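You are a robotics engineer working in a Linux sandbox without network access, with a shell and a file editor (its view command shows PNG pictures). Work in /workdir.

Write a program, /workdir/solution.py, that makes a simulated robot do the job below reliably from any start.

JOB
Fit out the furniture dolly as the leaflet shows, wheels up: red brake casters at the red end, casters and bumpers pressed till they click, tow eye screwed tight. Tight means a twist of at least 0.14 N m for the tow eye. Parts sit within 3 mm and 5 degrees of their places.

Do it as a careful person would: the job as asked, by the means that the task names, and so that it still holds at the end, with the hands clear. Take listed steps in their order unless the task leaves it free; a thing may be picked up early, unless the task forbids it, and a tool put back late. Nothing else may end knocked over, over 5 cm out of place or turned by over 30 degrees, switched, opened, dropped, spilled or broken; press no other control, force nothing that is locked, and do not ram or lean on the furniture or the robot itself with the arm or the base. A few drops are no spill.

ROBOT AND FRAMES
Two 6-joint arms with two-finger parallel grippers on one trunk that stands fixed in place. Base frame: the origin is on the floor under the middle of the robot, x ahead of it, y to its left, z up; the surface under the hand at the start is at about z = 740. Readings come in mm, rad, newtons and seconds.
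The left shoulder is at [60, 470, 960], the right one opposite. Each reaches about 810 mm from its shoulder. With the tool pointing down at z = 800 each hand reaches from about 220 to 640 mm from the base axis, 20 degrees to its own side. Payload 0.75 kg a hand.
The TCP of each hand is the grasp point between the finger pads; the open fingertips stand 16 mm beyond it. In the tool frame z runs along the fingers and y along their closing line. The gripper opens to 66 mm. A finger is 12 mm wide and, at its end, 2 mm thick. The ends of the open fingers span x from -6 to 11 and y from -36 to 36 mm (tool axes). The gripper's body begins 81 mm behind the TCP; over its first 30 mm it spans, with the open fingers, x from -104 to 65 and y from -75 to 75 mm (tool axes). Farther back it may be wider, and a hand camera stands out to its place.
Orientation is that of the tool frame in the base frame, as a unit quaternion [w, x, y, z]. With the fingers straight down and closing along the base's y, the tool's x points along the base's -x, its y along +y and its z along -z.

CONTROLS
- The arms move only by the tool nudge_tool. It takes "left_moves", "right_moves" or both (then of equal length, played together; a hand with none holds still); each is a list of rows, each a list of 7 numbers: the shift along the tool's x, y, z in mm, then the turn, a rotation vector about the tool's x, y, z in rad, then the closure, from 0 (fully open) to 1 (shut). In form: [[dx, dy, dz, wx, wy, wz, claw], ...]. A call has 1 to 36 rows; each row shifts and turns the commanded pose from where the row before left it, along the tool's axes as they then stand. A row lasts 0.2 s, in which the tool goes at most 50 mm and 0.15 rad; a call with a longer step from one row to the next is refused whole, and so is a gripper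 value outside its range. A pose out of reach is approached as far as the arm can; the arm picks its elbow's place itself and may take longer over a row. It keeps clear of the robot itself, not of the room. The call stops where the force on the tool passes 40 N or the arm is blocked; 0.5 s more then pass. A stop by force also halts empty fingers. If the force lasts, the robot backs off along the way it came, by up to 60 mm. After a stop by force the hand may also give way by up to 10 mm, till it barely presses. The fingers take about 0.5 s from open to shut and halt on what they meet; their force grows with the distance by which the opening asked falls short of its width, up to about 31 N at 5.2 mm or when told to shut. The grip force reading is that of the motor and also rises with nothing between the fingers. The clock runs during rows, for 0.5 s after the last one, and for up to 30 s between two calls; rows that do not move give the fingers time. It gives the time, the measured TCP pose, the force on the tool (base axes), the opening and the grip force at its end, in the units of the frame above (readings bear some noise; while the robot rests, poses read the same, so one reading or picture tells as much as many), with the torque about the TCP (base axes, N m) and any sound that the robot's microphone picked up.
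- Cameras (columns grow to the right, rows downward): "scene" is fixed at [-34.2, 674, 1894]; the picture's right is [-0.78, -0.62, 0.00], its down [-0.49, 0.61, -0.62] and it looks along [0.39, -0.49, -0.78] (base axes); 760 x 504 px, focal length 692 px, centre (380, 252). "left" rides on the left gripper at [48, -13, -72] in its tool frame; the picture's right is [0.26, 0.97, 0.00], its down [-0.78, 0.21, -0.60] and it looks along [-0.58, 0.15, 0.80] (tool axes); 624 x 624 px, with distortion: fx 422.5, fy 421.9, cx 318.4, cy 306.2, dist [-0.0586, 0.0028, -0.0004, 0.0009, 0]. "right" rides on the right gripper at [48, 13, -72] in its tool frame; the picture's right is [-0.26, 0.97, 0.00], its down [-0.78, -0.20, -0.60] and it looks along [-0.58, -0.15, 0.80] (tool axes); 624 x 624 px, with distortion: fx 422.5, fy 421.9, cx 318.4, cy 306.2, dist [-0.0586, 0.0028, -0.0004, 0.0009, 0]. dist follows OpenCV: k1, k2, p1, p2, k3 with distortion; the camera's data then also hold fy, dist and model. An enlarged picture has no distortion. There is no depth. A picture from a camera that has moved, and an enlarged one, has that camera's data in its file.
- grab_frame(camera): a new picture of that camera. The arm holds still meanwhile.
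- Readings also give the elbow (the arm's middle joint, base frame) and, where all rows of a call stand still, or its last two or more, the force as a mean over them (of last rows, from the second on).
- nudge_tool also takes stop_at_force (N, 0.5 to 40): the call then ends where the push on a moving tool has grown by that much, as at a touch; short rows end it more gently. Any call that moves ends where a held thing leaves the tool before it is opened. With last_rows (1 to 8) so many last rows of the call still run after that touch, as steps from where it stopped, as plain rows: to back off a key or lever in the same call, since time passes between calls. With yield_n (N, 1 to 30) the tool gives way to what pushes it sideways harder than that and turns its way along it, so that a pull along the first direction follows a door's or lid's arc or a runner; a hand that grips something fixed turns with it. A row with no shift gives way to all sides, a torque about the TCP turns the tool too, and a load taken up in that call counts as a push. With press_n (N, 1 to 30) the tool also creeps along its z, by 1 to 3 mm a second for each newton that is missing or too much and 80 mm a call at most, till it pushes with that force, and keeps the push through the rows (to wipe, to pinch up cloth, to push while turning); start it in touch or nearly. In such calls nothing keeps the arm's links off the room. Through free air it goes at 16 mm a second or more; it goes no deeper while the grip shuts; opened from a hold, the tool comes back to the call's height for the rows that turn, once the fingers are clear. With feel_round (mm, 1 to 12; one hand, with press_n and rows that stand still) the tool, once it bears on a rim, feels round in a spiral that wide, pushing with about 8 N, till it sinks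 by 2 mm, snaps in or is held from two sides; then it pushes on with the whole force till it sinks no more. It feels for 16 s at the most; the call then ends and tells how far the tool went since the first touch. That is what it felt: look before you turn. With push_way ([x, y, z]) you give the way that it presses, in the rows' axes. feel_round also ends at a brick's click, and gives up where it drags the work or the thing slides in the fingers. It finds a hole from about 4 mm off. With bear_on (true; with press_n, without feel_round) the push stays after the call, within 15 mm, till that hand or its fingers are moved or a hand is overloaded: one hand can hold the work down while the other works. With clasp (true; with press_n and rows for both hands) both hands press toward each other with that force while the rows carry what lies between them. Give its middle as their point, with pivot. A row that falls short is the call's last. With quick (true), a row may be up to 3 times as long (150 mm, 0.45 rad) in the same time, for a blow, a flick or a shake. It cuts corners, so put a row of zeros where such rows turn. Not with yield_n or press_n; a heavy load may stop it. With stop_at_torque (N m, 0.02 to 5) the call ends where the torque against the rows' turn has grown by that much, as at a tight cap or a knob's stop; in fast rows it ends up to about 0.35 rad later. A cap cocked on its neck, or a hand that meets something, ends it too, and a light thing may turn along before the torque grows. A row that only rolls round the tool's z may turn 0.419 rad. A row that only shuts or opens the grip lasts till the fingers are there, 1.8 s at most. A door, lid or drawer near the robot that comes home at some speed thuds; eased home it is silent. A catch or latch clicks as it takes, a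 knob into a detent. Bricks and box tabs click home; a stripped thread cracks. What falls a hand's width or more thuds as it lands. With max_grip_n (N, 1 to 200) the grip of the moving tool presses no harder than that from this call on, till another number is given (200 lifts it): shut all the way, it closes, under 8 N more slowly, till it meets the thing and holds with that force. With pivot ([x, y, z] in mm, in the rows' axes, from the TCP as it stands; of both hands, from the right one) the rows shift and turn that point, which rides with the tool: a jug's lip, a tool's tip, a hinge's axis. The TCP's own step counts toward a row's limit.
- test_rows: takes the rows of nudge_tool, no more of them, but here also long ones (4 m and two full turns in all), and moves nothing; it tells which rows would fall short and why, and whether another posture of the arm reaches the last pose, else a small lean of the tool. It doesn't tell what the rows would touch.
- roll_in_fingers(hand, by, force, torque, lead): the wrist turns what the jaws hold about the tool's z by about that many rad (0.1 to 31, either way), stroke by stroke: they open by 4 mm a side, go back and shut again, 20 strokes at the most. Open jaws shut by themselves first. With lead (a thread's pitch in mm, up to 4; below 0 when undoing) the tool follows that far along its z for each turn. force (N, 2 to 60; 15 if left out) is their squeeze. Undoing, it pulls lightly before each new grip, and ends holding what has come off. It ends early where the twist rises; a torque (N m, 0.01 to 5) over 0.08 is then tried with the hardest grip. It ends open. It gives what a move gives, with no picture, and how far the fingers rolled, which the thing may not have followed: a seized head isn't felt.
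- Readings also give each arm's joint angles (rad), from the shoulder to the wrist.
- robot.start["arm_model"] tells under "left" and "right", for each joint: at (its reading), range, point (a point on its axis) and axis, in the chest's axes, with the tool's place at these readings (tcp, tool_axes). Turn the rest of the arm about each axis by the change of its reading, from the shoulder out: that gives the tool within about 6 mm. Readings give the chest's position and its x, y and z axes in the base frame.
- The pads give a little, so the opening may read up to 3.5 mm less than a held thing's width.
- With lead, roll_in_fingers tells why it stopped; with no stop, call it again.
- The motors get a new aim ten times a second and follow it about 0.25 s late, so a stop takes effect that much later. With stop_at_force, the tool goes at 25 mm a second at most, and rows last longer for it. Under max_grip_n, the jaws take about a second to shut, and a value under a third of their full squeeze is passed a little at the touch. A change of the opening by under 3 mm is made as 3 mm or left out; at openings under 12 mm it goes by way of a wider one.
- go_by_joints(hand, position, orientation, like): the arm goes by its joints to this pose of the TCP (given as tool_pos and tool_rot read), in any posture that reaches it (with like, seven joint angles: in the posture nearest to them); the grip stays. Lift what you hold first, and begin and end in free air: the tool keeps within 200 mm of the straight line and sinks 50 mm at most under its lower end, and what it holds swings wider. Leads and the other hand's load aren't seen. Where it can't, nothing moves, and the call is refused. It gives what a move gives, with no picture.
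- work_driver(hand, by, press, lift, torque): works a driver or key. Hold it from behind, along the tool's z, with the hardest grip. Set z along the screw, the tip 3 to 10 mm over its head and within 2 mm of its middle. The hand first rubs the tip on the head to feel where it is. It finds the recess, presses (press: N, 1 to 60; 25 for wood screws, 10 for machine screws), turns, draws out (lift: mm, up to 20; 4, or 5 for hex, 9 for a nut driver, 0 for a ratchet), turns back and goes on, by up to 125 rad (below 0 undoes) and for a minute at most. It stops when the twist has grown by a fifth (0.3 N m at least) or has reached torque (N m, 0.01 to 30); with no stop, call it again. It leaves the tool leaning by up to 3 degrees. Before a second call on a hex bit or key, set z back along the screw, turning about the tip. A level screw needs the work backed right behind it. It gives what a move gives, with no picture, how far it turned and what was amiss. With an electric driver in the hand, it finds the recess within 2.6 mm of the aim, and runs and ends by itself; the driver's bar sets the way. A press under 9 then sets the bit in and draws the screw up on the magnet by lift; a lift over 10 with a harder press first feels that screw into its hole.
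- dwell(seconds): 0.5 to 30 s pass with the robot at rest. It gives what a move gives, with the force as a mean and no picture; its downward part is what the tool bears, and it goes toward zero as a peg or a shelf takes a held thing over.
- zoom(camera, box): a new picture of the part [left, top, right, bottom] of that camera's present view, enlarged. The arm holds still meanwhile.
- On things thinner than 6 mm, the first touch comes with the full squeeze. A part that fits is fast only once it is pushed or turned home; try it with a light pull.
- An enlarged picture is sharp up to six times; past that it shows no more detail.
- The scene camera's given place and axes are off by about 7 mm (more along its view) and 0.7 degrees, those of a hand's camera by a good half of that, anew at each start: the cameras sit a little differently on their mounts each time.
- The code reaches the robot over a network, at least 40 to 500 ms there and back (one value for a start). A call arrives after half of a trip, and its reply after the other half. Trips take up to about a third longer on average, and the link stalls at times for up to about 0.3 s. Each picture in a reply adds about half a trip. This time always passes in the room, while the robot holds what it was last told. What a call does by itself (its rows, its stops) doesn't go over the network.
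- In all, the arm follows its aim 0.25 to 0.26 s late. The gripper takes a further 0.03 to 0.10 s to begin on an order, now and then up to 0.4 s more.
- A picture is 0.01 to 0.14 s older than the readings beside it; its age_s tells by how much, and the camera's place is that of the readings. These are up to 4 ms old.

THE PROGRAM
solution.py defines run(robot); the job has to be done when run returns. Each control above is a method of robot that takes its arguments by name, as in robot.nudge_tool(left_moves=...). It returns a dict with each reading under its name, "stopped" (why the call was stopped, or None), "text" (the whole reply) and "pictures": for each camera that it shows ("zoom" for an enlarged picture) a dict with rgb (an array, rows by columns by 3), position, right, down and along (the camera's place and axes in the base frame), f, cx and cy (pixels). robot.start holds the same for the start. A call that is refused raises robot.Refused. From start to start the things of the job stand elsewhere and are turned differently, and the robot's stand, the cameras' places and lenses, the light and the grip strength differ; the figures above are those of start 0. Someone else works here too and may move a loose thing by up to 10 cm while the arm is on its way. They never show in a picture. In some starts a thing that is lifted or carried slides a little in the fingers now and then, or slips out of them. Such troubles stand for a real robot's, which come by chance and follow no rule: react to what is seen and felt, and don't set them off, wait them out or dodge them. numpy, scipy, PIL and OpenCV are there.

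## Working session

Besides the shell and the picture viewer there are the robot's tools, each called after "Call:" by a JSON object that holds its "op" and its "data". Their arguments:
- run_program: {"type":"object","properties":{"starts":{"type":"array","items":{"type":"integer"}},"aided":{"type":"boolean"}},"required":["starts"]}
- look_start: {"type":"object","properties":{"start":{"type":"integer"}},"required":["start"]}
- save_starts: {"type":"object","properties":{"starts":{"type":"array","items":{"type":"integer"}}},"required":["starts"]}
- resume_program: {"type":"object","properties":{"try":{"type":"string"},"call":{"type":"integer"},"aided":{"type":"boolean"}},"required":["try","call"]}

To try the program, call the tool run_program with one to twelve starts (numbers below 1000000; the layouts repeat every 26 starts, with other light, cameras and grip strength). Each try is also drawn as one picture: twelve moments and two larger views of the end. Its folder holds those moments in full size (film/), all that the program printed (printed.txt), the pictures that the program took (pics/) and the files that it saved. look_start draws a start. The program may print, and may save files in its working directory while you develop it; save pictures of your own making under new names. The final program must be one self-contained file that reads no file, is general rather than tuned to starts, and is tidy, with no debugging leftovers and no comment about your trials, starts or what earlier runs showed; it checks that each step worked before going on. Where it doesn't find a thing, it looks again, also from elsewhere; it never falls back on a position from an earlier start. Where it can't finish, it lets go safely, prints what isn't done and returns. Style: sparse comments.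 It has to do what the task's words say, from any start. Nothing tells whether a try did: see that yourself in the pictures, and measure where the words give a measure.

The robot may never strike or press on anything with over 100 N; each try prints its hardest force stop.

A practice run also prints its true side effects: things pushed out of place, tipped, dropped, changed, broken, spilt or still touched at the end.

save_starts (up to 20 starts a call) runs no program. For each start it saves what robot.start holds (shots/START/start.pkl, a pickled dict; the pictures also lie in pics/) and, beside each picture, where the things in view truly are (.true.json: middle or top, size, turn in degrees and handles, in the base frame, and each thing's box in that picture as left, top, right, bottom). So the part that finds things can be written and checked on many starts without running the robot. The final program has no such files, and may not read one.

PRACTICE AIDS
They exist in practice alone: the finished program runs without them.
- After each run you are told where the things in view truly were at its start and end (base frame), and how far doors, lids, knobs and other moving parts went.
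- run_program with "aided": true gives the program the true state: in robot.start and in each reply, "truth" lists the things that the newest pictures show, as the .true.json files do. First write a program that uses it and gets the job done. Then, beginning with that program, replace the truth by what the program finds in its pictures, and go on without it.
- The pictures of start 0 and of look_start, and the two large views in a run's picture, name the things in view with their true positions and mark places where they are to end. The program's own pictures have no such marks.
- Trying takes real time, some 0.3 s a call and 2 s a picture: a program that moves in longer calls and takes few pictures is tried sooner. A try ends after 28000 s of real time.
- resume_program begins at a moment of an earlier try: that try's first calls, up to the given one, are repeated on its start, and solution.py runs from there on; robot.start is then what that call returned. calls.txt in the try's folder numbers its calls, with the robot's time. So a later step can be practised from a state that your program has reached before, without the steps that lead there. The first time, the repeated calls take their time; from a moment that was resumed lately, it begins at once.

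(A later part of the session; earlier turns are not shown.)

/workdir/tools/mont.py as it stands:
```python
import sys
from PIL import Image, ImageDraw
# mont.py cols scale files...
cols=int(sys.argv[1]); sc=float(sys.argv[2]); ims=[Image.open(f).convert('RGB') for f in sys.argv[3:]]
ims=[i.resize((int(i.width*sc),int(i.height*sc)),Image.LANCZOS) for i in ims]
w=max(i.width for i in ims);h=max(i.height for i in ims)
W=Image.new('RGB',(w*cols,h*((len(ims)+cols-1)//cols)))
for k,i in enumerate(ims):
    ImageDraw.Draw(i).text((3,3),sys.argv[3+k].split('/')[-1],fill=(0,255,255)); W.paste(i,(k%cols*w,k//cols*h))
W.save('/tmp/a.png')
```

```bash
        body.grip(OPENING, *arms)
        body.follow({arm: [arm.tool.moved(EZ * 55)] for arm in arms})
        for arm in arms:
            self.see_frame(body.photo(arm.name))
        self.send(WAIT)
E
python3 - <<'E'
p='/workdir/src/j_hands.py'; s=open(p).read()
a=s.index("        seat.started = thing"); b=s.index("    def hand_over")
s=s[:a]+'''        return self.tighten(arm, thing, seat)

    def tighten(self, arm, thing, seat):
        body, height, travel = self.body, 7.0, 0.0
        while travel < 75:
            # The fingers close across the ring, the wrist as far back as it goes.
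            axis = body.frame @ seat.point
            holds = [Pose(axis + EZ * (height + 34.5), downward(thing.pose.yaw + k * math.pi)) for k in range(2)]
            hold = min(holds, key=lambda pose: abs(arm.solve(pose)[5] * arm.signs[5] + 1.3))
            body.follow({arm: [hold]})
            body.trim(arm, hold, sideways=1.5, upright=2, tries=3)
            body.grip(0, arm)
            if not 2.5 < arm.opening < 10:
                break
            start = arm.roll
            while arm.roll < start + math.pi - 0.25:
                stopped = body.play({arm: arm.rows(arm.rolled(start + math.pi - arm.roll)) + arm.still(1)}, stop_at_torque=0.1)
                if not stopped:
                    break
                for _ in range(45):
                    body.play({arm: arm.twist(0.022) + arm.still(1)})
                    if -arm.torque[2] > TIGHT:
                        body.play({arm: arm.twist(-0.035) + arm.still(1)})
                        body.grip(50, arm)
                        self.world.settle(thing, flat(*axis[:2], arm.tool.yaw, axis[2]))
                        body.follow({arm: [arm.tool.moved(EZ * 45)]})
                        height = self.sits(arm, thing, seat)
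                        return height is None or height < 3.5
                    if arm.roll > 2.9:
                        break
            travel += arm.roll - start
            height = max(7 - travel * PITCH / (2 * math.pi), 0)
            self.world.settle(thing, flat(*axis[:2], arm.tool.yaw, axis[2] + height))
            body.grip(52, arm)
        body.grip(OPENING, arm)
        body.follow({arm: [arm.tool.moved(EZ * 45)]})
        return False

'''+s[b:]
open(p,'w').write(s)
E
cat > src/k_job.py <<'E'


# ---------------------------------------------------------------- the job

class Job(Fitter):
    def __init__(self, robot):
        super().__init__(robot)
        self.steps = leaflet_steps()

    def open_seats(self):
        return [seat for step in self.steps for seat in step if not seat.thing]

    def bring(self, thing, goals, finish, mounting=True):
        """Carry a part to one of the poses that `goals` gives and do `finish` there."""
        for _ in range(9):
            if not self.loads:
                self.take(thing, goals, mounting)
            hand = next(iter(self.loads))
            arm = self.arms[hand]
            cost, step, pose, taken = Route(self.world, thing, goals(), mounting, self.loads[hand][1]).next(hand)
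            if not np.isfinite(cost):
                break
            self.make_room_for(arm)
            with contextlib.suppress(Slid):
                if step == "goal":
                    return finish(arm, pose)
                if step == "rest":
                    self.set_down(arm, pose)
                else:
                    self.hand_over(arm, pose, taken)
        raise Trouble(f"there is no way for the {thing.kind}")

    def cheapest(self, seat):
        """The loose part that is easiest to bring to a seat, and the cost of that."""
        frame = self.body.frame
        routes = [Route(self.world, thing, seat.goals(frame)) for thing in self.world.loose(seat.kind)]
        costs = [route.taking()[0] for route in routes]
        if min(costs) > RELAY + 1:
            costs = [route.first()[0] for route in routes]
        return min(costs) if borne(self.world, stacked([frame]), seat.point)[0] else np.inf, routes[np.argmin(costs)].thing

    def shift_frame(self, seat, cost):
        """Move the frame if that makes a seat much easier to fill; tells whether it did."""
        body, world, slot = self.body, self.world, Body.SLOTS["frame"]
        here = body.state[slot].copy()
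        for shift in itertools.islice(shifts_for(world, seat, [other for other in self.open_seats() if other is not seat]), 10):
            if shift.find_grips(world) > 10:
                continue
            body.state[slot] = (*shift.path[-1].p[:2], shift.path[-1].yaw)
            gain = min(cost, TOO_HARD) - self.cheapest(seat)[0] - RELAY * (1 + len(shift.in_the_way))
            body.state[slot] = here
            if gain > 0:
                for thing in shift.in_the_way:
                    places = world.on_table(thing, shift.swept(), 30)
                    if not places:
                        raise Trouble("there is no room on the table")
                    self.bring(thing, lambda: places, self.set_down, mounting=False)
                self.slide_frame(shift)
                return True
        return False

    def next_seat(self, step):
        """The farthest seat first, so that nothing is in the way; of the bumpers the nearer, before the frame is moved."""
        def distance(seat):
            parts = self.world.loose(seat.kind)
            arms = [self.nearer_arm(thing.middle) for thing in parts]
            return min(norm(self.body.frame @ seat.point - arm.shoulder) for arm in arms)

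        return (min if step[0].kind == "bumper" else max)((seat for seat in step if not seat.thing), key=distance)

    def fill_one(self, step):
        kind = step[0].kind
        self.search(kind)
        if not self.world.loose(kind):
            raise Trouble(f"no {kind} is to be found")
        seat = self.next_seat(step)
        cost, thing = self.cheapest(seat)
        if cost > 7.5 and self.shift_frame(seat, cost):
            return
        if not borne(self.world, stacked([self.body.frame]), seat.point)[0]:
            raise Trouble("the frame overhangs the table")
        fit = {"bushing": self.drop_in, "eye": self.screw_in}.get(kind, self.press_home)
        if self.bring(thing, lambda: seat.goals(self.body.frame), lambda arm, goal: fit(arm, goal, seat)):
            seat.thing, thing.fitted = thing, True
            thing.place(flat(*seat.point[:2], (self.body.frame.inv() @ thing.pose).yaw, seat.point[2]), self.body)

    def empty_hands(self):
        """After trouble: note a part that has slipped out, put down one that is still held, and come up."""
        body, world = self.body, self.world
        for hand, (thing, grip) in list(self.loads.items()):
            arm = self.arms[hand]
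            body.play({arm: arm.still(2)})
            if arm.opening < grip.width - 4.5:
                self.last_seen = self.held_pose(arm).p * (1, 1, 0) + EZ * TABLE
                world.things.remove(thing)
                del self.loads[hand]
            else:
                body.follow({arm: [arm.tool.moved(EZ * 35)]})
                self.lay_down(arm)
        body.grip(OPENING, *self.arms.values())
        body.follow({arm: [arm.tool.moved(EZ * np.clip(890 - arm.tool.p[2], 0, 60))] for arm in self.arms.values()})

    def lay_down(self, arm):
        """Put the held part on the table, in a way that it rests if there is one, else as it is held."""
        thing, grip = self.loads[arm.name]
        held, corners = self.held_pose(arm), LOOKS[thing.kind].corners
        stances = [stance for stance in LOOKS[thing.kind].stances[thing.kind in CASTERS:]] + [resting(thing.kind, -held.R[2])]
        spots = self.world.spots(thing)
        poses = [flat(*spot[:2], yaw * DEG) @ stance.moved(-(stance @ corners).mean(0) * (1, 1, 0))
                 for stance in stances for spot in spots for yaw in range(0, 360, 45)]
        cost = Relief(self.world.heights(thing)).cost(arm, poses, [grip])[:, 0] + np.repeat(np.arange(len(stances)) * 2, 8 * len(spots))
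        pose = poses[cost.argmin()]
        self.make_room_for(arm)
        self.travel(arm, self.hold_at(arm, pose.moved(EZ * 14)))
        self.lower(arm, pose, -1, 1)
        self.let_go(arm, pose)

    def work(self):
        self.survey()
        for step in self.steps:
            for _ in range(6 + 4 * len(step)):
                if all(seat.thing for seat in step):
                    break
                try:
                    self.fill_one(step)
                except Trouble as trouble:
                    self.recover(trouble)
            if not all(seat.thing for seat in step):
                return

    def recover(self, trouble):
        for _ in range(3):
            with contextlib.suppress(Trouble):
                self.empty_hands()
                if "place for a part" in str(trouble) or "frame is not" in str(trouble):
                    self.find_frame(self.scene_views())
                return


def run(robot):
    job = Job(robot)
    try:
        job.work()
    except (Trouble, robot.Refused) as trouble:
        print("Stopped:", trouble)
    with contextlib.suppress(Trouble, robot.Refused):
        job.empty_hands()
        job.send(WAIT)
    left = [seat.name for seat in job.open_seats()]
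    print("Not done: " + "; ".join(left) if left else "The dolly is fitted out.")
E
cat > exp/trace.py <<'E'


# ================================================================ development only
import pickle, time as _time, os, traceback, json
np.set_printoptions(precision=1, suppress=True, linewidth=220)
cv2.setNumThreads(1)
class Spy:
    def __init__(s, robot):
        s.robot, s.start, s.Refused, s.n, s.t, s.truth = robot, robot.start, robot.Refused, 0, 0, {}
        s.note('start', {}, robot.start)
    def note(s, name, kw, r):
        d = {k: v for k, v in r.items() if k not in ('pictures', 'text')}
        d['pics'] = {k: {a: b for a, b in v.items() if a != 'rgb'} for k, v in r.get('pictures', {}).items()}
        with open('log.pkl', 'ab') as f: pickle.dump((name, kw, d), f)
        s.t = r.get('t', s.t)
        if r.get('heard'): LOG('  HEARD', r['heard'])
        if r.get('stopped'): LOG('  STOPPED', r['stopped'][:90])
        if 'truth' in r and r.get('pictures'): s.truth = r['truth']
    def __getattr__(s, name):
        def f(**kw):
            r = getattr(s.robot, name)(**kw); s.n += 1; s.note(name, kw, r)
            return r
        return f
SPY = None; DEPTH = [0]
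def LOG(*a):
    with open('trace.txt', 'a') as f: print('%4d %4.0f' % ((SPY.n, SPY.t) if SPY else (0, 0)), ' ' * DEPTH[0], *a, file=f)
def brief(x):
    if isinstance(x, Pose): return '(%.0f,%.0f,%.0f|%.0f/%.0f)' % (*x.p[:2], x.p[2] - TABLE, x.yaw / DEG, tilt_of(x.R) / DEG)
    if isinstance(x, Thing): return x.kind + brief(x.pose)
    if isinstance(x, Arm): return x.name[0].upper()
    if isinstance(x, Seat): return 'seat%s' % x.point[:2].astype(int).tolist()
    if isinstance(x, Grip): return 'grip%.0f' % (math.atan2(-x.tool.R[2, 0], -x.tool.R[2, 2]) / DEG)
    if isinstance(x, Shift): return brief(x.path[0]) + '->' + brief(x.path[-1]) + str([brief(g.tool) for g in x.grips.values()])
    if isinstance(x, (float, np.floating)): return '%.1f' % x
    if isinstance(x, (str, int, bool, np.bool_, np.ndarray)) or x is None: return str(x)
    if isinstance(x, tuple): return '(' + ' '.join(map(brief, x)) + ')'
    return ''
def traced(cls, name, before=True):
    f = getattr(cls, name)
    def g(*a, **k):
        text = name + ' ' + ' '.join(filter(None, map(brief, a[1:])))
        if before: LOG(text)
        DEPTH[0] += 1
        try: r = f(*a, **k)
        except (Trouble, Slid) as e:
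            DEPTH[0] -= 1
            if not getattr(e, 'told', 0): LOG('!!', type(e).__name__, name, str(e)[:80]); e.told = 1
            raise
        DEPTH[0] -= 1
        if r is not None or not before: LOG(name if before else text, '=', brief(r))
        return r
    setattr(cls, name, g)
for _n in 'take set_down stand_in enter press_home drop_in screw_in tighten hand_over slide_frame push_down lay_down survey scene_views shift_frame empty_hands'.split(): traced(Job, _n)
for _n in 'cheapest sits find_frame'.split(): traced(Job, _n, False)
for _n in ('first', 'next'): traced(Route, _n, False)
_NAME = {id(v): k for k, v in SHAPES.items()}
_TRUE = {'frame': ('dolly frame', (0, 0, 20)), 'bushing': ('caster bushing', (0, 0, -9)), 'bumper': ('end bumper', (0, 0, 13)), 'eye': ('tow eye', (0, 0, 14.5)),
         'plain caster': ('plain caster', (2.5, 0, 10)), 'brake caster': ('brake caster', (12, 0, 10)), 'tray': ('scrap tray', (0, 0, 14)),
         'bushing block': ('bushing block', (0, 0, 17)), 'caster block': ('caster block', (0, 0, 17))}
def true_miss(kind, pose):
    T = [t for t in SPY.truth if t['name'] == _TRUE[kind][0]]; c = pose @ _TRUE[kind][1]
    if not T: return ''
    t = min(T, key=lambda t: norm(c - t['centre']))
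    return 'true%s/%s' % (np.round(t['centre'] - c).astype(int).tolist(), t.get('tilt', 0))
_locate = locate; FITS = []
def locate(picture, solids, guesses, *a, **k):
    fit = _locate(picture, solids, guesses, *a, **k); kind = _NAME.get(id(solids))
    if kind:
        g = gap(fit.pose, guesses[0])
        LOG('.', kind, '%.2f/%d' % (fit.score, fit.count), 'moved', g[:3], '%.0fdeg' % (norm(g[3:]) / DEG), true_miss(kind, fit.pose))
        picture.__dict__.setdefault('marks', []).append(np.rint(Edges(picture, solids, fit.pose, (), 6.0).pixels).astype(int))
        img = np.clip(picture.rgb, 0, 255).astype(np.uint8)
        for m, marks in enumerate(picture.marks):
            for x, y in marks: img[max(y, 0):y + 2, max(x, 0):x + 2] = ((0, 255, 0), (0, 200, 255), (255, 0, 255))[m % 3]
        cv2.imwrite('v%04d.jpg' % picture.__dict__.setdefault('number', SPY.n), img[..., ::-1], [cv2.IMWRITE_JPEG_QUALITY, 80])
    return fit
_lower = Job.lower
def lower(self, arm, goal, height, force=0.0):
    h = _lower(self, arm, goal, height, force); g = gap(self.held_pose(arm), goal)
    LOG('lower to %.1f f%.0f:' % (height, force), g[:3], '%.1fdeg' % (norm(g[3:5]) / DEG), 'F', arm.force, 'open', arm.opening); return h
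Job.lower = lower
_trim = Body.trim
def trim(self, arm, pose, point=(0, 0, 12), **k):
    n = SPY.n; m0 = pose @ point - arm.tool @ point; r = _trim(self, arm, pose, point, **k)
    LOG('trim', SPY.n - n, m0, '->', pose @ point - arm.tool @ point); return r
Body.trim = trim
_grip = Body.grip
def grip(self, opening, *arms):
    _grip(self, opening, *arms)
    if not opening: LOG('grip', [a.opening for a in arms])
Body.grip = grip
_survey = Job.survey
def survey(self):
    _survey(self); w = self.world
    LOG('frame', brief(self.body.frame), 'edges', w.front, w.left, 'missing', w.missing(WANTED), 'cpu %.0f' % _time.process_time())
    for t in w.things: LOG('  ', brief(t))
    for a in self.arms.values(): LOG(a.name, a.errors[:6] / DEG, a.errors[6:12], a.errors[12:] / DEG)
Job.survey = survey
class _P(pickle.Pickler):
    def persistent_id(s, o):
        if isinstance(o, Spy): return 'robot'
        if isinstance(o, type) and globals().get(o.__name__) is o and o.__module__.startswith(('<', '__main__', 'solution')): return o.__name__
def load_state(name, robot):
    u = type('U', (pickle.Unpickler,), {'persistent_load': lambda s, k: robot if k == 'robot' else globals()[k]})
    return u(open(name, 'rb')).load()
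_fill = Job.fill_one
def fill_one(self, step):
    LOG('=== fill', step[0].kind, 'cpu %.0f' % _time.process_time())
    with open('state%04d.pkl' % SPY.n, 'wb') as f: _P(f).dump(self)
    if step[0].kind == STOP_AT: raise SystemExit
    _fill(self, step)
Job.fill_one = fill_one
_run, _Job, STOP_AT, RESUME = run, Job, None, None
def run(robot):
    global SPY, Job
    SPY = Spy(robot)
    if RESUME:
        job = load_state(RESUME, SPY); SPY.n = int(RESUME[-8:-4])
        for h, arm in job.arms.items(): arm.errors = job.body.state[Body.SLOTS[h]]
        job.survey = lambda: None; Job = lambda robot: job
        _P.persistent_id = (lambda f: lambda s, o: '_Job' if o is _Job else 'none' if o is job.survey else f(s, o))(_P.persistent_id)
    try: _run(SPY)
    except SystemExit: pass
    except Exception: LOG(traceback.format_exc()); raise
    LOG('END cpu %.0f' % _time.process_time())
none = None
E
cat > tools/mk.sh <<'E'
#!/bin/bash
# mk.sh [python line...] : dev build
cd /workdir; cat src/[a-x]_*.py exp/trace.py > solution.py; for l in "$@"; do echo "$l" >> solution.py; done; python3 -m py_compile solution.py; python3 -m pyflakes solution.py 2>/dev/null | head
E
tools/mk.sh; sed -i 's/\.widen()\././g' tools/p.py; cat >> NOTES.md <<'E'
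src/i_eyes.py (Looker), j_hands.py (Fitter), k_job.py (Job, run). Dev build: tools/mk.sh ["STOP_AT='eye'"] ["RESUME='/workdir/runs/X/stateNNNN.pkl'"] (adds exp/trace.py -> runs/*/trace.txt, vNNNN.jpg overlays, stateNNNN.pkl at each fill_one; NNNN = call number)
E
python3 - <<'E'
import time
exec(open('/workdir/solution.py').read())
print('ok')
E
```

```text
ok
```

Call:
{"op": "run_program", "data": {"starts": [12,1], "aided": true}}

```text
start 12: the program ran to its end; ended at 1262 s after 711 calls; force stops 20, the hardest at 56 N; side effects: none; picture: runs/013_start12/film.png
truly, at the start (base frame, mm): dolly frame middle [458.0, 9.0, 760.0], turned -89.0 degrees; caster bushing middle [617.0, 281.0, 759.0], turned 86.0 degrees; caster bushing middle [304.0, 23.0, 759.0], turned 29.0 degrees; caster bushing middle [621.0, 172.0, 759.0], turned 42.0 degrees; caster bushing middle [331.0, 312.0, 759.0], turned 151.0 degrees; plain caster middle [456.0, -202.0, 784.0], turned 4.0 degrees; plain caster middle [371.0, -307.0, 756.0], turned 25.0 degrees; brake caster middle [546.0, -196.0, 784.0], turned 4.0 degrees; brake caster middle [531.0, -322.0, 754.0], turned 82.0 degrees; end bumper middle [309.0, 214.0, 753.0], turned -92.0 degrees; end bumper middle [301.0, -229.0, 753.0], turned -11.0 degrees; tow eye middle [526.0, 272.0, 789.0], turned -80.0 degrees; caster wheel middle [468.0, -201.0, 817.0], turned to 0.0 degrees (shut 0.0, open 360.0); caster wheel middle [368.0, -272.0, 753.0], turned to 7.0 degrees (shut 0.0, open 360.0); bushing block middle [472.0, 263.0, 757.0], turned -80.0 degrees; caster wheel middle [548.0, -196.0, 817.0], turned to 0.0 degrees (shut 0.0, open 360.0)
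truly, at the end (base frame, mm): dolly frame middle [373.0, 25.0, 760.0], turned -88.0 degrees; caster bushing middle [617.0, 281.0, 759.0], turned 86.0 degrees; caster bushing middle [361.0, 228.0, 759.0], turned 31.0 degrees; caster bushing middle [621.0, 172.0, 759.0], turned 42.0 degrees; caster bushing middle [331.0, 312.0, 759.0], turned 151.0 degrees; plain caster middle [456.0, -202.0, 784.0], turned 4.0 degrees; plain caster middle [371.0, -307.0, 756.0], turned 25.0 degrees; brake caster middle [546.0, -196.0, 784.0], turned 4.0 degrees; brake caster middle [531.0, -322.0, 754.0], turned 82.0 degrees; end bumper middle [367.0, 177.0, 775.0], turned -88.0 degrees; end bumper middle [380.0, -127.0, 775.0], turned -88.0 degrees; tow eye middle [296.0, 22.0, 789.0], turned 173.0 degrees; worn brake middle [330.0, -525.0, 756.0], turned 90.0 degrees; caster wheel middle [368.0, -272.0, 753.0], turned to 7.0 degrees (shut 0.0, open 360.0); tension knob middle [330.0, -620.0, 752.0], turned 90.0 degrees; scrap tray middle [480.0, -422.0, 754.0], turned -90.0 degrees
truly, parts that move: caster wheel turns from 0 (shut) to 360 (open) degrees: 0 at the start, 0 to 0 on the way, 0 at the end; caster wheel turns from 0 (shut) to 360 (open) degrees: 7 at the start, 7 to 7 on the way, 7 at the end; caster wheel turns from 0 (shut) to 360 (open) degrees: 0 at the start, 0 to 0 on the way, 0 at the end; caster wheel turns from 0 (shut) to 360 (open) degrees: 7 at the start, 0 to 7 on the way, 7 at the end; caster wheel turns from 0 (shut) to 360 (open) degrees: -0 at the start, -0 to -0 on the way, -0 at the end
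Not done: the tow eye; a bushing at the plain end; a bushing at the plain end; a bushing at the red end; a bushing at the red end; a plain caster at the plain end; a plain caster at the plain end; a brake caster at the red end; a brake caster at the red end

start 1: the program ran to its end; ended at 1165 s after 586 calls; force stops 0; side effects: none; picture: runs/013_start1/film.png
truly, at the start (base frame, mm): dolly frame middle [481.0, 1.0, 760.0], turned 10.0 degrees; caster bushing middle [616.0, 180.0, 759.0], turned -80.0 degrees; caster bushing middle [701.0, 321.0, 759.0], turned 19.0 degrees; caster bushing middle [358.0, 324.0, 759.0], turned -5.0 degrees; caster bushing middle [366.0, 223.0, 759.0], turned 41.0 degrees; plain caster middle [487.0, -229.0, 784.0], turned -17.0 degrees; plain caster middle [466.0, -296.0, 784.0], turned -17.0 degrees; brake caster middle [572.0, -256.0, 784.0], turned -17.0 degrees; brake caster middle [551.0, -323.0, 784.0], turned -17.0 degrees; end bumper middle [304.0, 235.0, 753.0], turned -4.0 degrees; end bumper middle [385.0, -223.0, 753.0], turned 170.0 degrees; tow eye middle [541.0, 286.0, 789.0], turned -90.0 degrees; caster wheel middle [498.0, -233.0, 817.0], turned to -0.0 degrees (shut 0.0, open 360.0); caster wheel middle [477.0, -299.0, 817.0], turned to -0.0 degrees (shut 0.0, open 360.0); bushing block middle [486.0, 287.0, 757.0], turned -90.0 degrees; caster wheel middle [574.0, -257.0, 817.0], turned to 0.0 degrees (shut 0.0, open 360.0)
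truly, at the end (base frame, mm): dolly frame middle [395.0, 92.0, 760.0], turned 3.0 degrees; caster bushing middle [616.0, 180.0, 759.0], turned -80.0 degrees; caster bushing middle [701.0, 321.0, 759.0], turned 19.0 degrees; caster bushing middle [358.0, 324.0, 759.0], turned -5.0 degrees; caster bushing middle [366.0, 223.0, 759.0], turned 41.0 degrees; plain caster middle [487.0, -229.0, 784.0], turned -17.0 degrees; brake caster middle [572.0, -256.0, 784.0], turned -17.0 degrees; brake caster middle [551.0, -323.0, 784.0], turned -17.0 degrees; end bumper middle [547.0, 100.0, 775.0], turned 3.0 degrees; end bumper middle [244.0, 83.0, 775.0], turned 3.0 degrees; tow eye middle [569.0, 314.0, 789.0], turned -63.0 degrees; worn brake middle [330.0, -525.0, 756.0], turned 90.0 degrees; caster wheel middle [477.0, -299.0, 817.0], turned to -0.0 degrees (shut 0.0, open 360.0); tension knob middle [330.0, -620.0, 752.0], turned 90.0 degrees; scrap tray middle [480.0, -422.0, 754.0], turned -90.0 degrees; film dispenser stand middle [455.0, -575.0, 817.0], turned -90.0 degrees
truly, parts that move: caster wheel turns from 0 (shut) to 360 (open) degrees: -0 at the start, -0 to -0 on the way, -0 at the end; caster wheel turns from 0 (shut) to 360 (open) degrees: -0 at the start, -0 to -0 on the way, -0 at the end; caster wheel turns from 0 (shut) to 360 (open) degrees: 0 at the start, 0 to 0 on the way, 0 at the end; caster wheel turns from 0 (shut) to 360 (open) degrees: -0 at the start, -0 to -0 on the way, -0 at the end; caster wheel turns from 0 (shut) to 360 (open) degrees: 0 at the start, 0 to 0 on the way, 0 at the end
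Not done: the tow eye; a bushing at the plain end; a bushing at the plain end; a bushing at the red end; a bushing at the red end; a plain caster at the plain end; a plain caster at the plain end; a brake caster at the red end; a brake caster at the red end
```

```bash
cd /workdir; head -n 135 runs/013_start12/trace.txt | cut -c1-170
```

```text
   0    0  survey 
   0    0   scene_views 
   5    8   scene_views = 
   5    8    . frame 0.91/1120 moved [ 0.4 -0.8  2.7] 1deg true[-5, 8, -3]/0
   5    8   find_frame  = True
   7   17   . frame 0.98/626 moved [6.4 1.  3.3] 2deg true[-8, 1, -3]/0
   9   22   . frame 0.96/767 moved [-0.3 -0.2 -0.8] 0deg true[2, 3, 1]/0
  11   29   . frame 0.96/552 moved [ 0.9 -0.7  1.4] 0deg true[2, 2, -1]/0
  14   41   . frame 0.99/861 moved [ 3.6 10.4  7. ] 4deg true[-1, -7, -7]/0
  16   46   . frame 0.93/1007 moved [ 1.1  0.4 -0.3] 0deg true[1, 3, 0]/0
  18   54   . frame 0.98/750 moved [-0.9  1.   0.9] 0deg true[3, 2, -1]/0
  18   54   . bushing block 1.00/227 moved [ 0.3 -0.4  0.5] 1deg 
  18   54   . bushing 0.78/92 moved [ 0.4 -0.4  1.2] 0deg true[1, 4, -1]/0
  18   54   . brake caster 0.81/75 moved [ 0.5 -1.6 -0.4] 1deg true[1, 4, 1]/0
  18   54   . plain caster 0.69/38 moved [ 5.6 -4.5  0.4] 12deg true[-5, 7, 0]/0
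  18   54   . plain caster 0.79/92 moved [-3.7 -0.2 -1.1] 11deg true[-1, 7, 1]/0
  18   54  frame (456,6,0|-89/0) edges 241.5 385.5 missing [] cpu 38
  18   54     tray(478,-426,-0|0/0)
  18   54     caster block(496,-236,-0|94/0)
  18   54     bushing block(471,260,0|-80/0)
  18   54     brake caster(533,-201,33|4/2)
  18   54     brake caster(519,-336,16|83/92)
  18   54     bumper(307,211,-1|88/0)
  18   54     bumper(300,-232,-0|169/0)
  18   54     bushing(303,19,29|0/0)
  18   54     bushing(619,170,28|-0/0)
  18   54     bushing(615,278,28|0/0)
  18   54     bushing(329,308,28|0/0)
  18   54     eye(525,263,34|93/0)
  18   54     plain caster(455,-209,33|3/2)
  18   54     plain caster(367,-318,16|160/92)
  18   54  left [-0.2 -0.2  0.3  1.7  0.9 -1.6] [ 4.1  0.6 -1.  -2.4 -0.4 -2.5] [ 0.1 -0.2 -0.1]
  18   54  right [ 0.3  0.4 -0.5 -2.5  1.6 -1.5] [-2.1  1.1 -0.5  3.2 -4.2  2.5] [ 0.1 -0.1 -0.1]
  18   54  === fill bumper cpu 38
  18   54  cheapest seat[-152, 0] = (0.0 bumper(307,211,-1|88/0))
  18   54  take bumper(307,211,-1|88/0) True
  18   54   first  = (0.0 left grip15)
  21   94   . bushing block 0.99/317 moved [ 1.   0.6 -0.6] 0deg true[1, 2, 0]/0
  21   94   . bumper 0.98/288 moved [ 1.   0.6 -0.8] 0deg true[1, 2, 1]/0
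  21   94   . bumper 0.98/289 moved [ 0.   0.  -0.1] 0deg true[1, 2, 1]/0
  21   94   first  = (0.0 left grip15)
  23   98   . bumper 0.89/441 moved [-0.7 -1.6  0.6] 1deg true[1, 3, 1]/0
  27  104   trim 3 [ 1.1 -1.2  1.6] -> [0.2 0.3 1. ]
  28  105   grip [31.7]
  30  107   . bumper 0.64/290 moved [ 0.2  0.8 -2.3] 1deg true[1, 3, 1]/0
  30  107   . bumper 0.64/291 moved [ 0.2  0.8 -2.3] 1deg true[1, 3, 1]/0
  30  107  next left = (0.0 goal (454,158,22|91/0) None)
  30  107  press_home L (454,158,22|91/0) seat[-152, 0]
  30  107   enter L (454,158,22|91/0)
  32  111    . bumper 0.82/377 moved [-0.1 -0.6 -0.2] 1deg true[1, 4, 1]/1
  32  111    . frame 0.97/107 moved [-1.9 -0.9  0.2] 1deg true[4, 4, 0]/0
  34  114    trim 2 [-0.6 -0.7 -4.6] -> [-0.2 -0.5  0.7]
  35  114    . bumper 0.83/384 moved [-0.  -0.1  0. ] 0deg true[1, 4, 1]/0
  35  114    . frame 0.96/100 moved [-0.9 -0.3 -0.1] 1deg true[4, 4, 0]/0
  36  116    lower to 10.0 f1: [0.3 0.1 7.9] 0.2deg F [-6.4  7.4  2.8] open 33.1
  36  116   enter = (452,158,22|91/0)
  37  118   lower to 1.0 f4: [ 1.2 -0.9  0.8] 0.3deg F [-5.2  6.6  8.2] open 33.1
  38  119     HEARD snap
  38  119   lower to 0.3 f11: [ 1.  -0.4 -0.6] 0.5deg F [10.  -7.8 15.7] open 33.1
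  41  123    . frame 0.97/174 moved [ 0.5 -0.1  0.8] 0deg true[1, 4, -1]/0
  41  123    . bumper 0.81/319 moved [ 0.3 -0.5  0.3] 1deg true[1, 4, 0]/0
  41  123    . bumper 0.80/313 moved [ 0.3 -0.6 -7.7] 1deg true[1, 4, 0]/0
  41  123    . bumper 0.38/157 moved [-1.3 -0.2 -8.3] 1deg true[3, 3, -8]/0
  41  123   sits L bumper(452,158,22|91/0) seat[-152, 0] = 0.3
  41  123  press_home = True
  41  123  === fill bumper cpu 40
  41  123   first  = (inf left grip54)
  41  123  cheapest seat[152, 0] = (inf bumper(300,-232,-0|169/0))
  41  123  shift_frame seat[152, 0] inf
  41  123    first  = (inf left grip54)
  41  123   cheapest seat[152, 0] = (inf bumper(300,-232,-0|169/0))
  41  123    first  = (inf left grip54)
  41  123   cheapest seat[152, 0] = (inf bumper(300,-232,-0|169/0))
  41  123   cheapest seat[152, 0] = (0.2 bumper(300,-232,-0|169/0))
  41  123   take bushing(303,19,29|0/0) False
  41  123    first  = (0.0 left grip-0)
  43  132    . bushing 0.88/84 moved [-1.4  2.1  0.4] 0deg true[3, 2, -2]/0
  43  132    . bushing 0.91/87 moved [0.  0.1 0.1] 0deg true[3, 2, -2]/0
  43  132    first  = (0.0 left grip0)
  46  145    . bushing 0.82/132 moved [ 0.1 -1.1 -0.7] 1deg true[3, 3, -1]/0
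  51  152    trim 4 [-1.7 -1.2  0.2] -> [ 0.3  0.4 -1. ]
  52  153    grip [25.9]
  54  155    . bushing 0.63/72 moved [-0.2 -0.1 -0.5] 1deg true[3, 2, -1]/0
  54  155    . bushing 0.64/74 moved [-0.2 -0.1 -0.6] 1deg true[3, 2, -1]/0
  54  155   next left = (0.0 goal (360,225,28|0/0) None)
  54  155   set_down L (360,225,28|0/0)
  56  160    . bushing 0.67/77 moved [ 0.  -0.  -0.1] 0deg true[1, 2, 0]/1
  56  160    . bushing 0.68/77 moved [ 0.1 -0.1 -0. ] 0deg true[1, 2, 0]/1
  57  162    trim 1 [-0.4  0.1 -6.5] -> [0.3 0.8 0.4]
  58  163    lower to -1.0 f1: [-0.7 -0.1 -0.3] 0.1deg F [0.7 1.  8.2] open 25.9
  60  167   slide_frame (456,6,0|-89/0)->(366,6,0|-89/0)['(-73,82,-696|180/148)', '(67,-82,-696|-0/180)']
  62  173    . frame 0.95/475 moved [-1.9 -0.3  0.4] 1deg true[3, 4, 0]/0
  63  175    trim 0 [ 0.3 -0.2 -0.9] -> [ 0.3 -0.2 -0.9]
  64  176    trim 0 [-1.6  0.7  0. ] -> [-1.6  0.7  0. ]
  66  182    . frame 0.92/652 moved [ 1.6  0.5 -0.5] 0deg true[-1, 3, 0]/0
  69  186    trim 2 [5.7 2.9 4.7] -> [-0.2  0.2 -0.7]
  70  188    trim 0 [0.8 0.  2.5] -> [0.8 0.  2.5]
  71  189    grip [54.8, 54.8]
  77  201    . frame 0.88/328 moved [ 2.8  1.  -0.8] 1deg true[2, 3, 1]/0
  78  201    . frame 0.91/663 moved [ 2.2 -0.3  0.8] 0deg true[1, 3, -1]/0
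  79  209  shift_frame = True
  79  209  === fill bumper cpu 45
  79  209  cheapest seat[152, 0] = (0.2 bumper(300,-232,-0|169/0))
  79  209  take bumper(300,-232,-0|169/0) True
  79  209   first  = (0.2 right grip15)
  81  214   . bumper 0.97/252 moved [-3.3 -0.2 -0.4] 0deg true[4, 4, 1]/0
  81  214   . plain caster 0.45/36 moved [-3.9 -1.8  1.8] 3deg true[8, 2, -2]/93
  81  214   . bumper 0.97/254 moved [-0.  0. -0.] 0deg true[4, 4, 1]/0
  81  214   first  = (0.2 right grip15)
  83  218   . bumper 0.91/554 moved [-0.4  0.2  0.6] 0deg true[4, 3, 0]/0
  87  224   trim 3 [-0.5  1.2  1.3] -> [-0.3 -0.2 -1.4]
  88  225   grip [31.7]
  90  227   . bumper 0.69/338 moved [-0.9 -2.  -1. ] 1deg true[5, 3, 0]/1
  90  227   . bumper 0.71/368 moved [-1.  -2.  -0.9] 1deg true[5, 2, 0]/1
  90  227  next right = (0.0 goal (370,-144,22|91/0) None)
  90  227  press_home R (370,-144,22|91/0) seat[152, 0]
  90  227   enter R (370,-144,22|91/0)
  93  244    . bumper 0.86/453 moved [ 0.  -0.6  0. ] 0deg true[2, 2, 1]/1
  93  244    . frame 0.85/174 moved [-0.5  0.7 -1.4] 0deg true[3, 2, 1]/0
  98  251    trim 5 [-2.6  1.2 -3.4] -> [-0.  -0.4  0.1]
  99  251    . bumper 0.86/459 moved [ 0.  -0.1  0.1] 0deg true[2, 2, 1]/1
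  99  251    . frame 0.97/215 moved [-1.9  1.3 -0.9] 1deg true[4, 1, 1]/0
 103  256    trim 4 [-2.  -1.6 -1.9] -> [0.2 0.3 0.4]
 104  256    . bumper 0.84/444 moved [-0.   0.1  0. ] 0deg true[3, 3, 0]/0
 104  256    . frame 0.93/212 moved [-1.2  0.  -0.3] 1deg true[4, 2, 0]/0
 106  260    trim 2 [-1.6 -1.9  0.6] -> [0.2 0.1 1. ]
 107  260    . bumper 0.83/445 moved [-0.1  0.   0. ] 0deg true[3, 2, 0]/1
 107  260    . frame 0.96/224 moved [-1.1  0.5 -0.3] 1deg true[4, 2, 0]/0
 112  267    trim 5 [-1.7 -1.6  0.8] -> [-0.3  1.2  1.5]
 113  269    lower to 10.0 f1: [ 0.4 -0.9 18.1] 0.4deg F [-15.4 -18.6  20.2] open 33.1
 114  270    lower to 10.0 f4: [ 0.2 -0.8 17.7] 0.3deg F [-4.1 -9.2 24.7] open 33.1
 116  272    . bumper 0.87/465 moved [ 0.1  0.  -0.1] 1deg true[3, 3, -1]/0
 116  272    . frame 0.89/191 moved [ 1.1 -0.9 -0.9] 1deg true[3, 3, 1]/0
 122  280    trim 5 [-2.3 -4.4 -5.3] -> [-0.2  0.4 -0.5]
 123  280    . bumper 0.85/453 moved [-0.   0.   0.1] 0deg true[3, 4, -1]/0
```

```bash
cd /workdir; sed -n 136,215p runs/013_start12/trace.txt | cut -c1-150; cd runs/013_start12; python3 ../../tools/mont.py 3 0.8 v0093.jpg v0107.jpg v0116.jpg
```

```text
 123  280    . frame 0.98/218 moved [-1.6  0.8 -0.3] 1deg true[5, 2, 0]/0
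 128  287    trim 5 [-2.7 -0.5 -2.5] -> [-0.1 -0.4 -1.2]
 129  287    . bumper 0.87/462 moved [0.1 0.  0. ] 0deg true[4, 3, 0]/1
 129  287    . frame 0.91/199 moved [-0.  -0.3  0.1] 1deg true[4, 2, 0]/0
 134  294    trim 5 [-1.9 -2.8 -0.8] -> [-0.3  0.8  1.2]
 135  294    . bumper 0.88/470 moved [ 0.1 -0.  -0. ] 0deg true[3, 3, 0]/1
 135  294    . frame 0.95/219 moved [-0.7  1.  -0.3] 1deg true[5, 2, 0]/0
 140  301    trim 5 [-2.4 -0.3  1. ] -> [-1.   0.3  0.2]
 141  302    lower to 10.0 f1: [ 1.9 -0.6 18.2] 0.3deg F [-18.6 -24.1  23.6] open 33.1
 142  304    lower to 10.0 f4: [ 1.9 -0.6 18. ] 0.3deg F [ -8.8 -15.8  25.6] open 33.1
 144  305    . bumper 0.90/476 moved [ 0.1 -0.  -0. ] 1deg true[4, 4, -1]/0
 144  305    . frame 0.88/177 moved [ 2.1  0.8 -0.2] 0deg true[2, 3, 0]/0
 150  314    trim 5 [-0.1 -3.4 -1.2] -> [-0.1  0.2 -1.4]
 151  314    . bumper 0.89/450 moved [-0.  -0.  -0.1] 0deg true[3, 3, -1]/2
 151  314    . frame 0.94/198 moved [-0.5  1.2  0.2] 1deg true[4, 2, 0]/0
 156  320    trim 5 [-2.6 -1.1 -2.9] -> [-1.2 -1.5 -2.4]
 157  320    . bumper 0.90/454 moved [ 0.1 -0.   0.1] 0deg true[3, 4, 0]/0
 157  320    . frame 0.94/221 moved [0.2 0.5 0.4] 1deg true[3, 3, 0]/0
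 163  329    trim 5 [-1.  -1.7 -2.8] -> [-1.  -1.8 -2.6]
 164  329    . bumper 0.87/438 moved [ 0.1 -0.   0.1] 0deg true[3, 4, 0]/0
 164  329    . frame 0.97/225 moved [0.2 0.1 0.5] 1deg true[3, 3, -1]/0
 170  337      STOPPED stopped in row 2 (right hand): the force on the tool passed its limit at 40 N (the reading
 170  337    trim 5 [-1.  -2.1 -2.7] -> [-0.8 -2.1 -2.7]
 171  339    lower to 10.0 f1: [ 1.1  2.  22.2] 0.2deg F [-14.8 -11.9  20.6] open 33.1
 172  341    lower to 10.0 f4: [ 1.2  2.  22.2] 0.4deg F [ 1.7  1.7 28.2] open 33.1
 174  342    . bumper 0.89/441 moved [ 0.1 -0.1  0.4] 1deg true[4, 3, -1]/1
 174  342    . frame 0.93/165 moved [-1.2  0.9 -2.4] 1deg true[4, 2, 2]/0
 180  350    trim 5 [-2.3 -0.4 -5. ] -> [-0.9 -1.  -2.7]
 181  350    . bumper 0.91/443 moved [0.1 0.  0.2] 0deg true[4, 4, 0]/0
 181  350    . frame 0.95/194 moved [-0.2 -0.8  0.1] 0deg true[3, 3, 0]/0
 187  359    trim 5 [-1.2 -2.2 -3.7] -> [-1.2 -2.1 -3.3]
 188  359    . bumper 0.90/439 moved [ 0.1 -0.   0.2] 0deg true[4, 3, 0]/0
 188  359    . frame 0.92/191 moved [-0.4  0.3 -0.7] 1deg true[4, 2, 1]/0
 191  363      STOPPED stopped in row 2 (right hand): the force on the tool passed its limit at 43 N (the reading
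 194  367    trim 5 [-0.8 -1.4 -4.2] -> [-0.6 -0.7 -2.4]
 195  367    . bumper 0.90/439 moved [ 0.1 -0.1  2.5] 1deg true[4, 4, -1]/0
 195  367    . frame 0.93/185 moved [-1.3  0.5 -0.2] 1deg true[4, 2, 0]/0
 201  375    trim 5 [-1.3 -0.4 -4.5] -> [-1.6 -0.7 -3.5]
 202  377      STOPPED stopped in row 3 (right hand): the force on the tool passed its limit at 42 N (the reading
 202  377    lower to 10.0 f1: [ 1.3  0.7 23.9] 0.7deg F [6.3 5.3 5.9] open 33.2
 203  378    lower to 10.0 f4: [ 1.5  0.9 23.5] 0.6deg F [-13.8 -13.8  25.6] open 33.2
 205  380    . bumper 0.91/448 moved [ 0.1 -0.   0.5] 1deg true[4, 4, -1]/0
 205  380    . frame 0.91/179 moved [-1.4  0.3 -0.1] 1deg true[5, 2, 0]/0
 210  387      STOPPED stopped in row 2 (right hand): the force on the tool passed its limit at 43 N (the reading
 211  388    trim 5 [-0.9  2.1 -5.4] -> [-0.9  1.5 -5.2]
 212  388    . bumper 0.92/451 moved [-0.   0.   0.4] 1deg true[4, 4, -1]/0
 212  388    . frame 0.92/182 moved [-1.1  0.2 -0.3] 1deg true[5, 2, 0]/0
 215  393      STOPPED stopped in row 2 (right hand): the force on the tool passed its limit at 40 N (the reading
 218  396    trim 5 [-1.3  1.5 -5.4] -> [-1.8  0.3 -5.1]
 219  396    . bumper 0.91/453 moved [0.1 0.1 0.2] 1deg true[4, 3, -1]/0
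 219  396    . frame 0.94/193 moved [0.4 0.1 0.3] 1deg true[4, 2, 0]/0
 222  401      STOPPED stopped in row 2 (right hand): the force on the tool passed its limit at 45 N (the reading
 225  404    trim 5 [-1.8 -0.1 -5. ] -> [-1.6 -0.1 -3.6]
 226  404    . bumper 0.90/443 moved [-0.1  0.1  1.7] 1deg true[4, 3, -1]/1
 226  404    . frame 0.86/183 moved [ 0.1 -0.2 -1.4] 1deg true[4, 2, 1]/0
 232  413      STOPPED stopped in row 2 (right hand): the force on the tool passed its limit at 41 N (the reading
 232  413    trim 5 [-1.2 -0.3 -3.9] -> [-1.3 -0.4 -3.6]
 233  415    lower to 10.0 f1: [ 1.6  1.  23.3] 0.1deg F [-13.7 -16.3  22.9] open 33.2
 234  416    lower to 10.0 f4: [ 1.7  1.1 23.3] 0.6deg F [ 0.8 -3.1 29.6] open 33.1
 236  418    . bumper 0.89/425 moved [ 0.2 -0.1  0.7] 1deg true[4, 4, -1]/1
 236  418    . frame 0.89/119 moved [-0.1 -0.2 -1.1] 1deg true[4, 2, 1]/0
 242  426    trim 5 [ 1.7 -1.8 -4.8] -> [-0.3 -2.4 -3.8]
 243  426    . bumper 0.88/421 moved [-0.1  0.   0.2] 0deg true[4, 4, -1]/1
 243  426    . frame 0.96/136 moved [-0.7  0.2 -2.1] 1deg true[4, 2, 2]/0
 246  430      STOPPED stopped in row 2 (right hand): the force on the tool passed its limit at 43 N (the reading
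 249  434    trim 5 [-0.1 -1.7 -5. ] -> [ 0.  -0.7 -1.5]
 250  434    . bumper 0.87/417 moved [-0.2 -0.   3.5] 0deg true[4, 3, -1]/0
 250  434    . frame 0.88/125 moved [-0.8  0.1 -1.1] 0deg true[4, 2, 1]/0
 256  442      STOPPED stopped in row 2 (right hand): the force on the tool passed its limit at 43 N (the reading
 256  442    trim 5 [-0.4 -0.7 -5.1] -> [-0.6 -0.8 -3.4]
 257  442    . bumper 0.85/408 moved [-0.3  0.   2.1] 1deg true[5, 4, -1]/1
 257  442    . frame 0.54/87 moved [ 1.2 -2.3 -0.3] 1deg true[3, 4, 0]/0
 261  448    trim 3 [ 1.3  2.2 -1.8] -> [-0.5 -0.1  1.1]
 262  450    lower to 10.0 f1: [-0.5 -0.6  9.7] 0.3deg F [-4.5 -7.  12.3] open 33.1
 262  450   enter = (367,-143,17|91/0)
 263  452   lower to 1.0 f4: [ 0.  -1.4  9.7] 0.6deg F [-10.4 -15.7  28.7] open 33.1
 264  453   lower to 7.7 f11: [-0.  -1.6  9.5] 0.4deg F [ 0.6 -6.  35.6] open 33.0
 265  455   lower to 7.5 f17: [ 0.  -1.5  9.4] 0.4deg F [ 3.5 -3.2 38.4] open 33.0
 266  456     STOPPED stopped in row 2 (right hand): the force on the tool passed its limit at 47 N (the reading
 266  456   lower to 7.4 f22: [-0.2 -1.6 10. ] 0.4deg F [-1.1 -0.4  4. ] open 33.1
```

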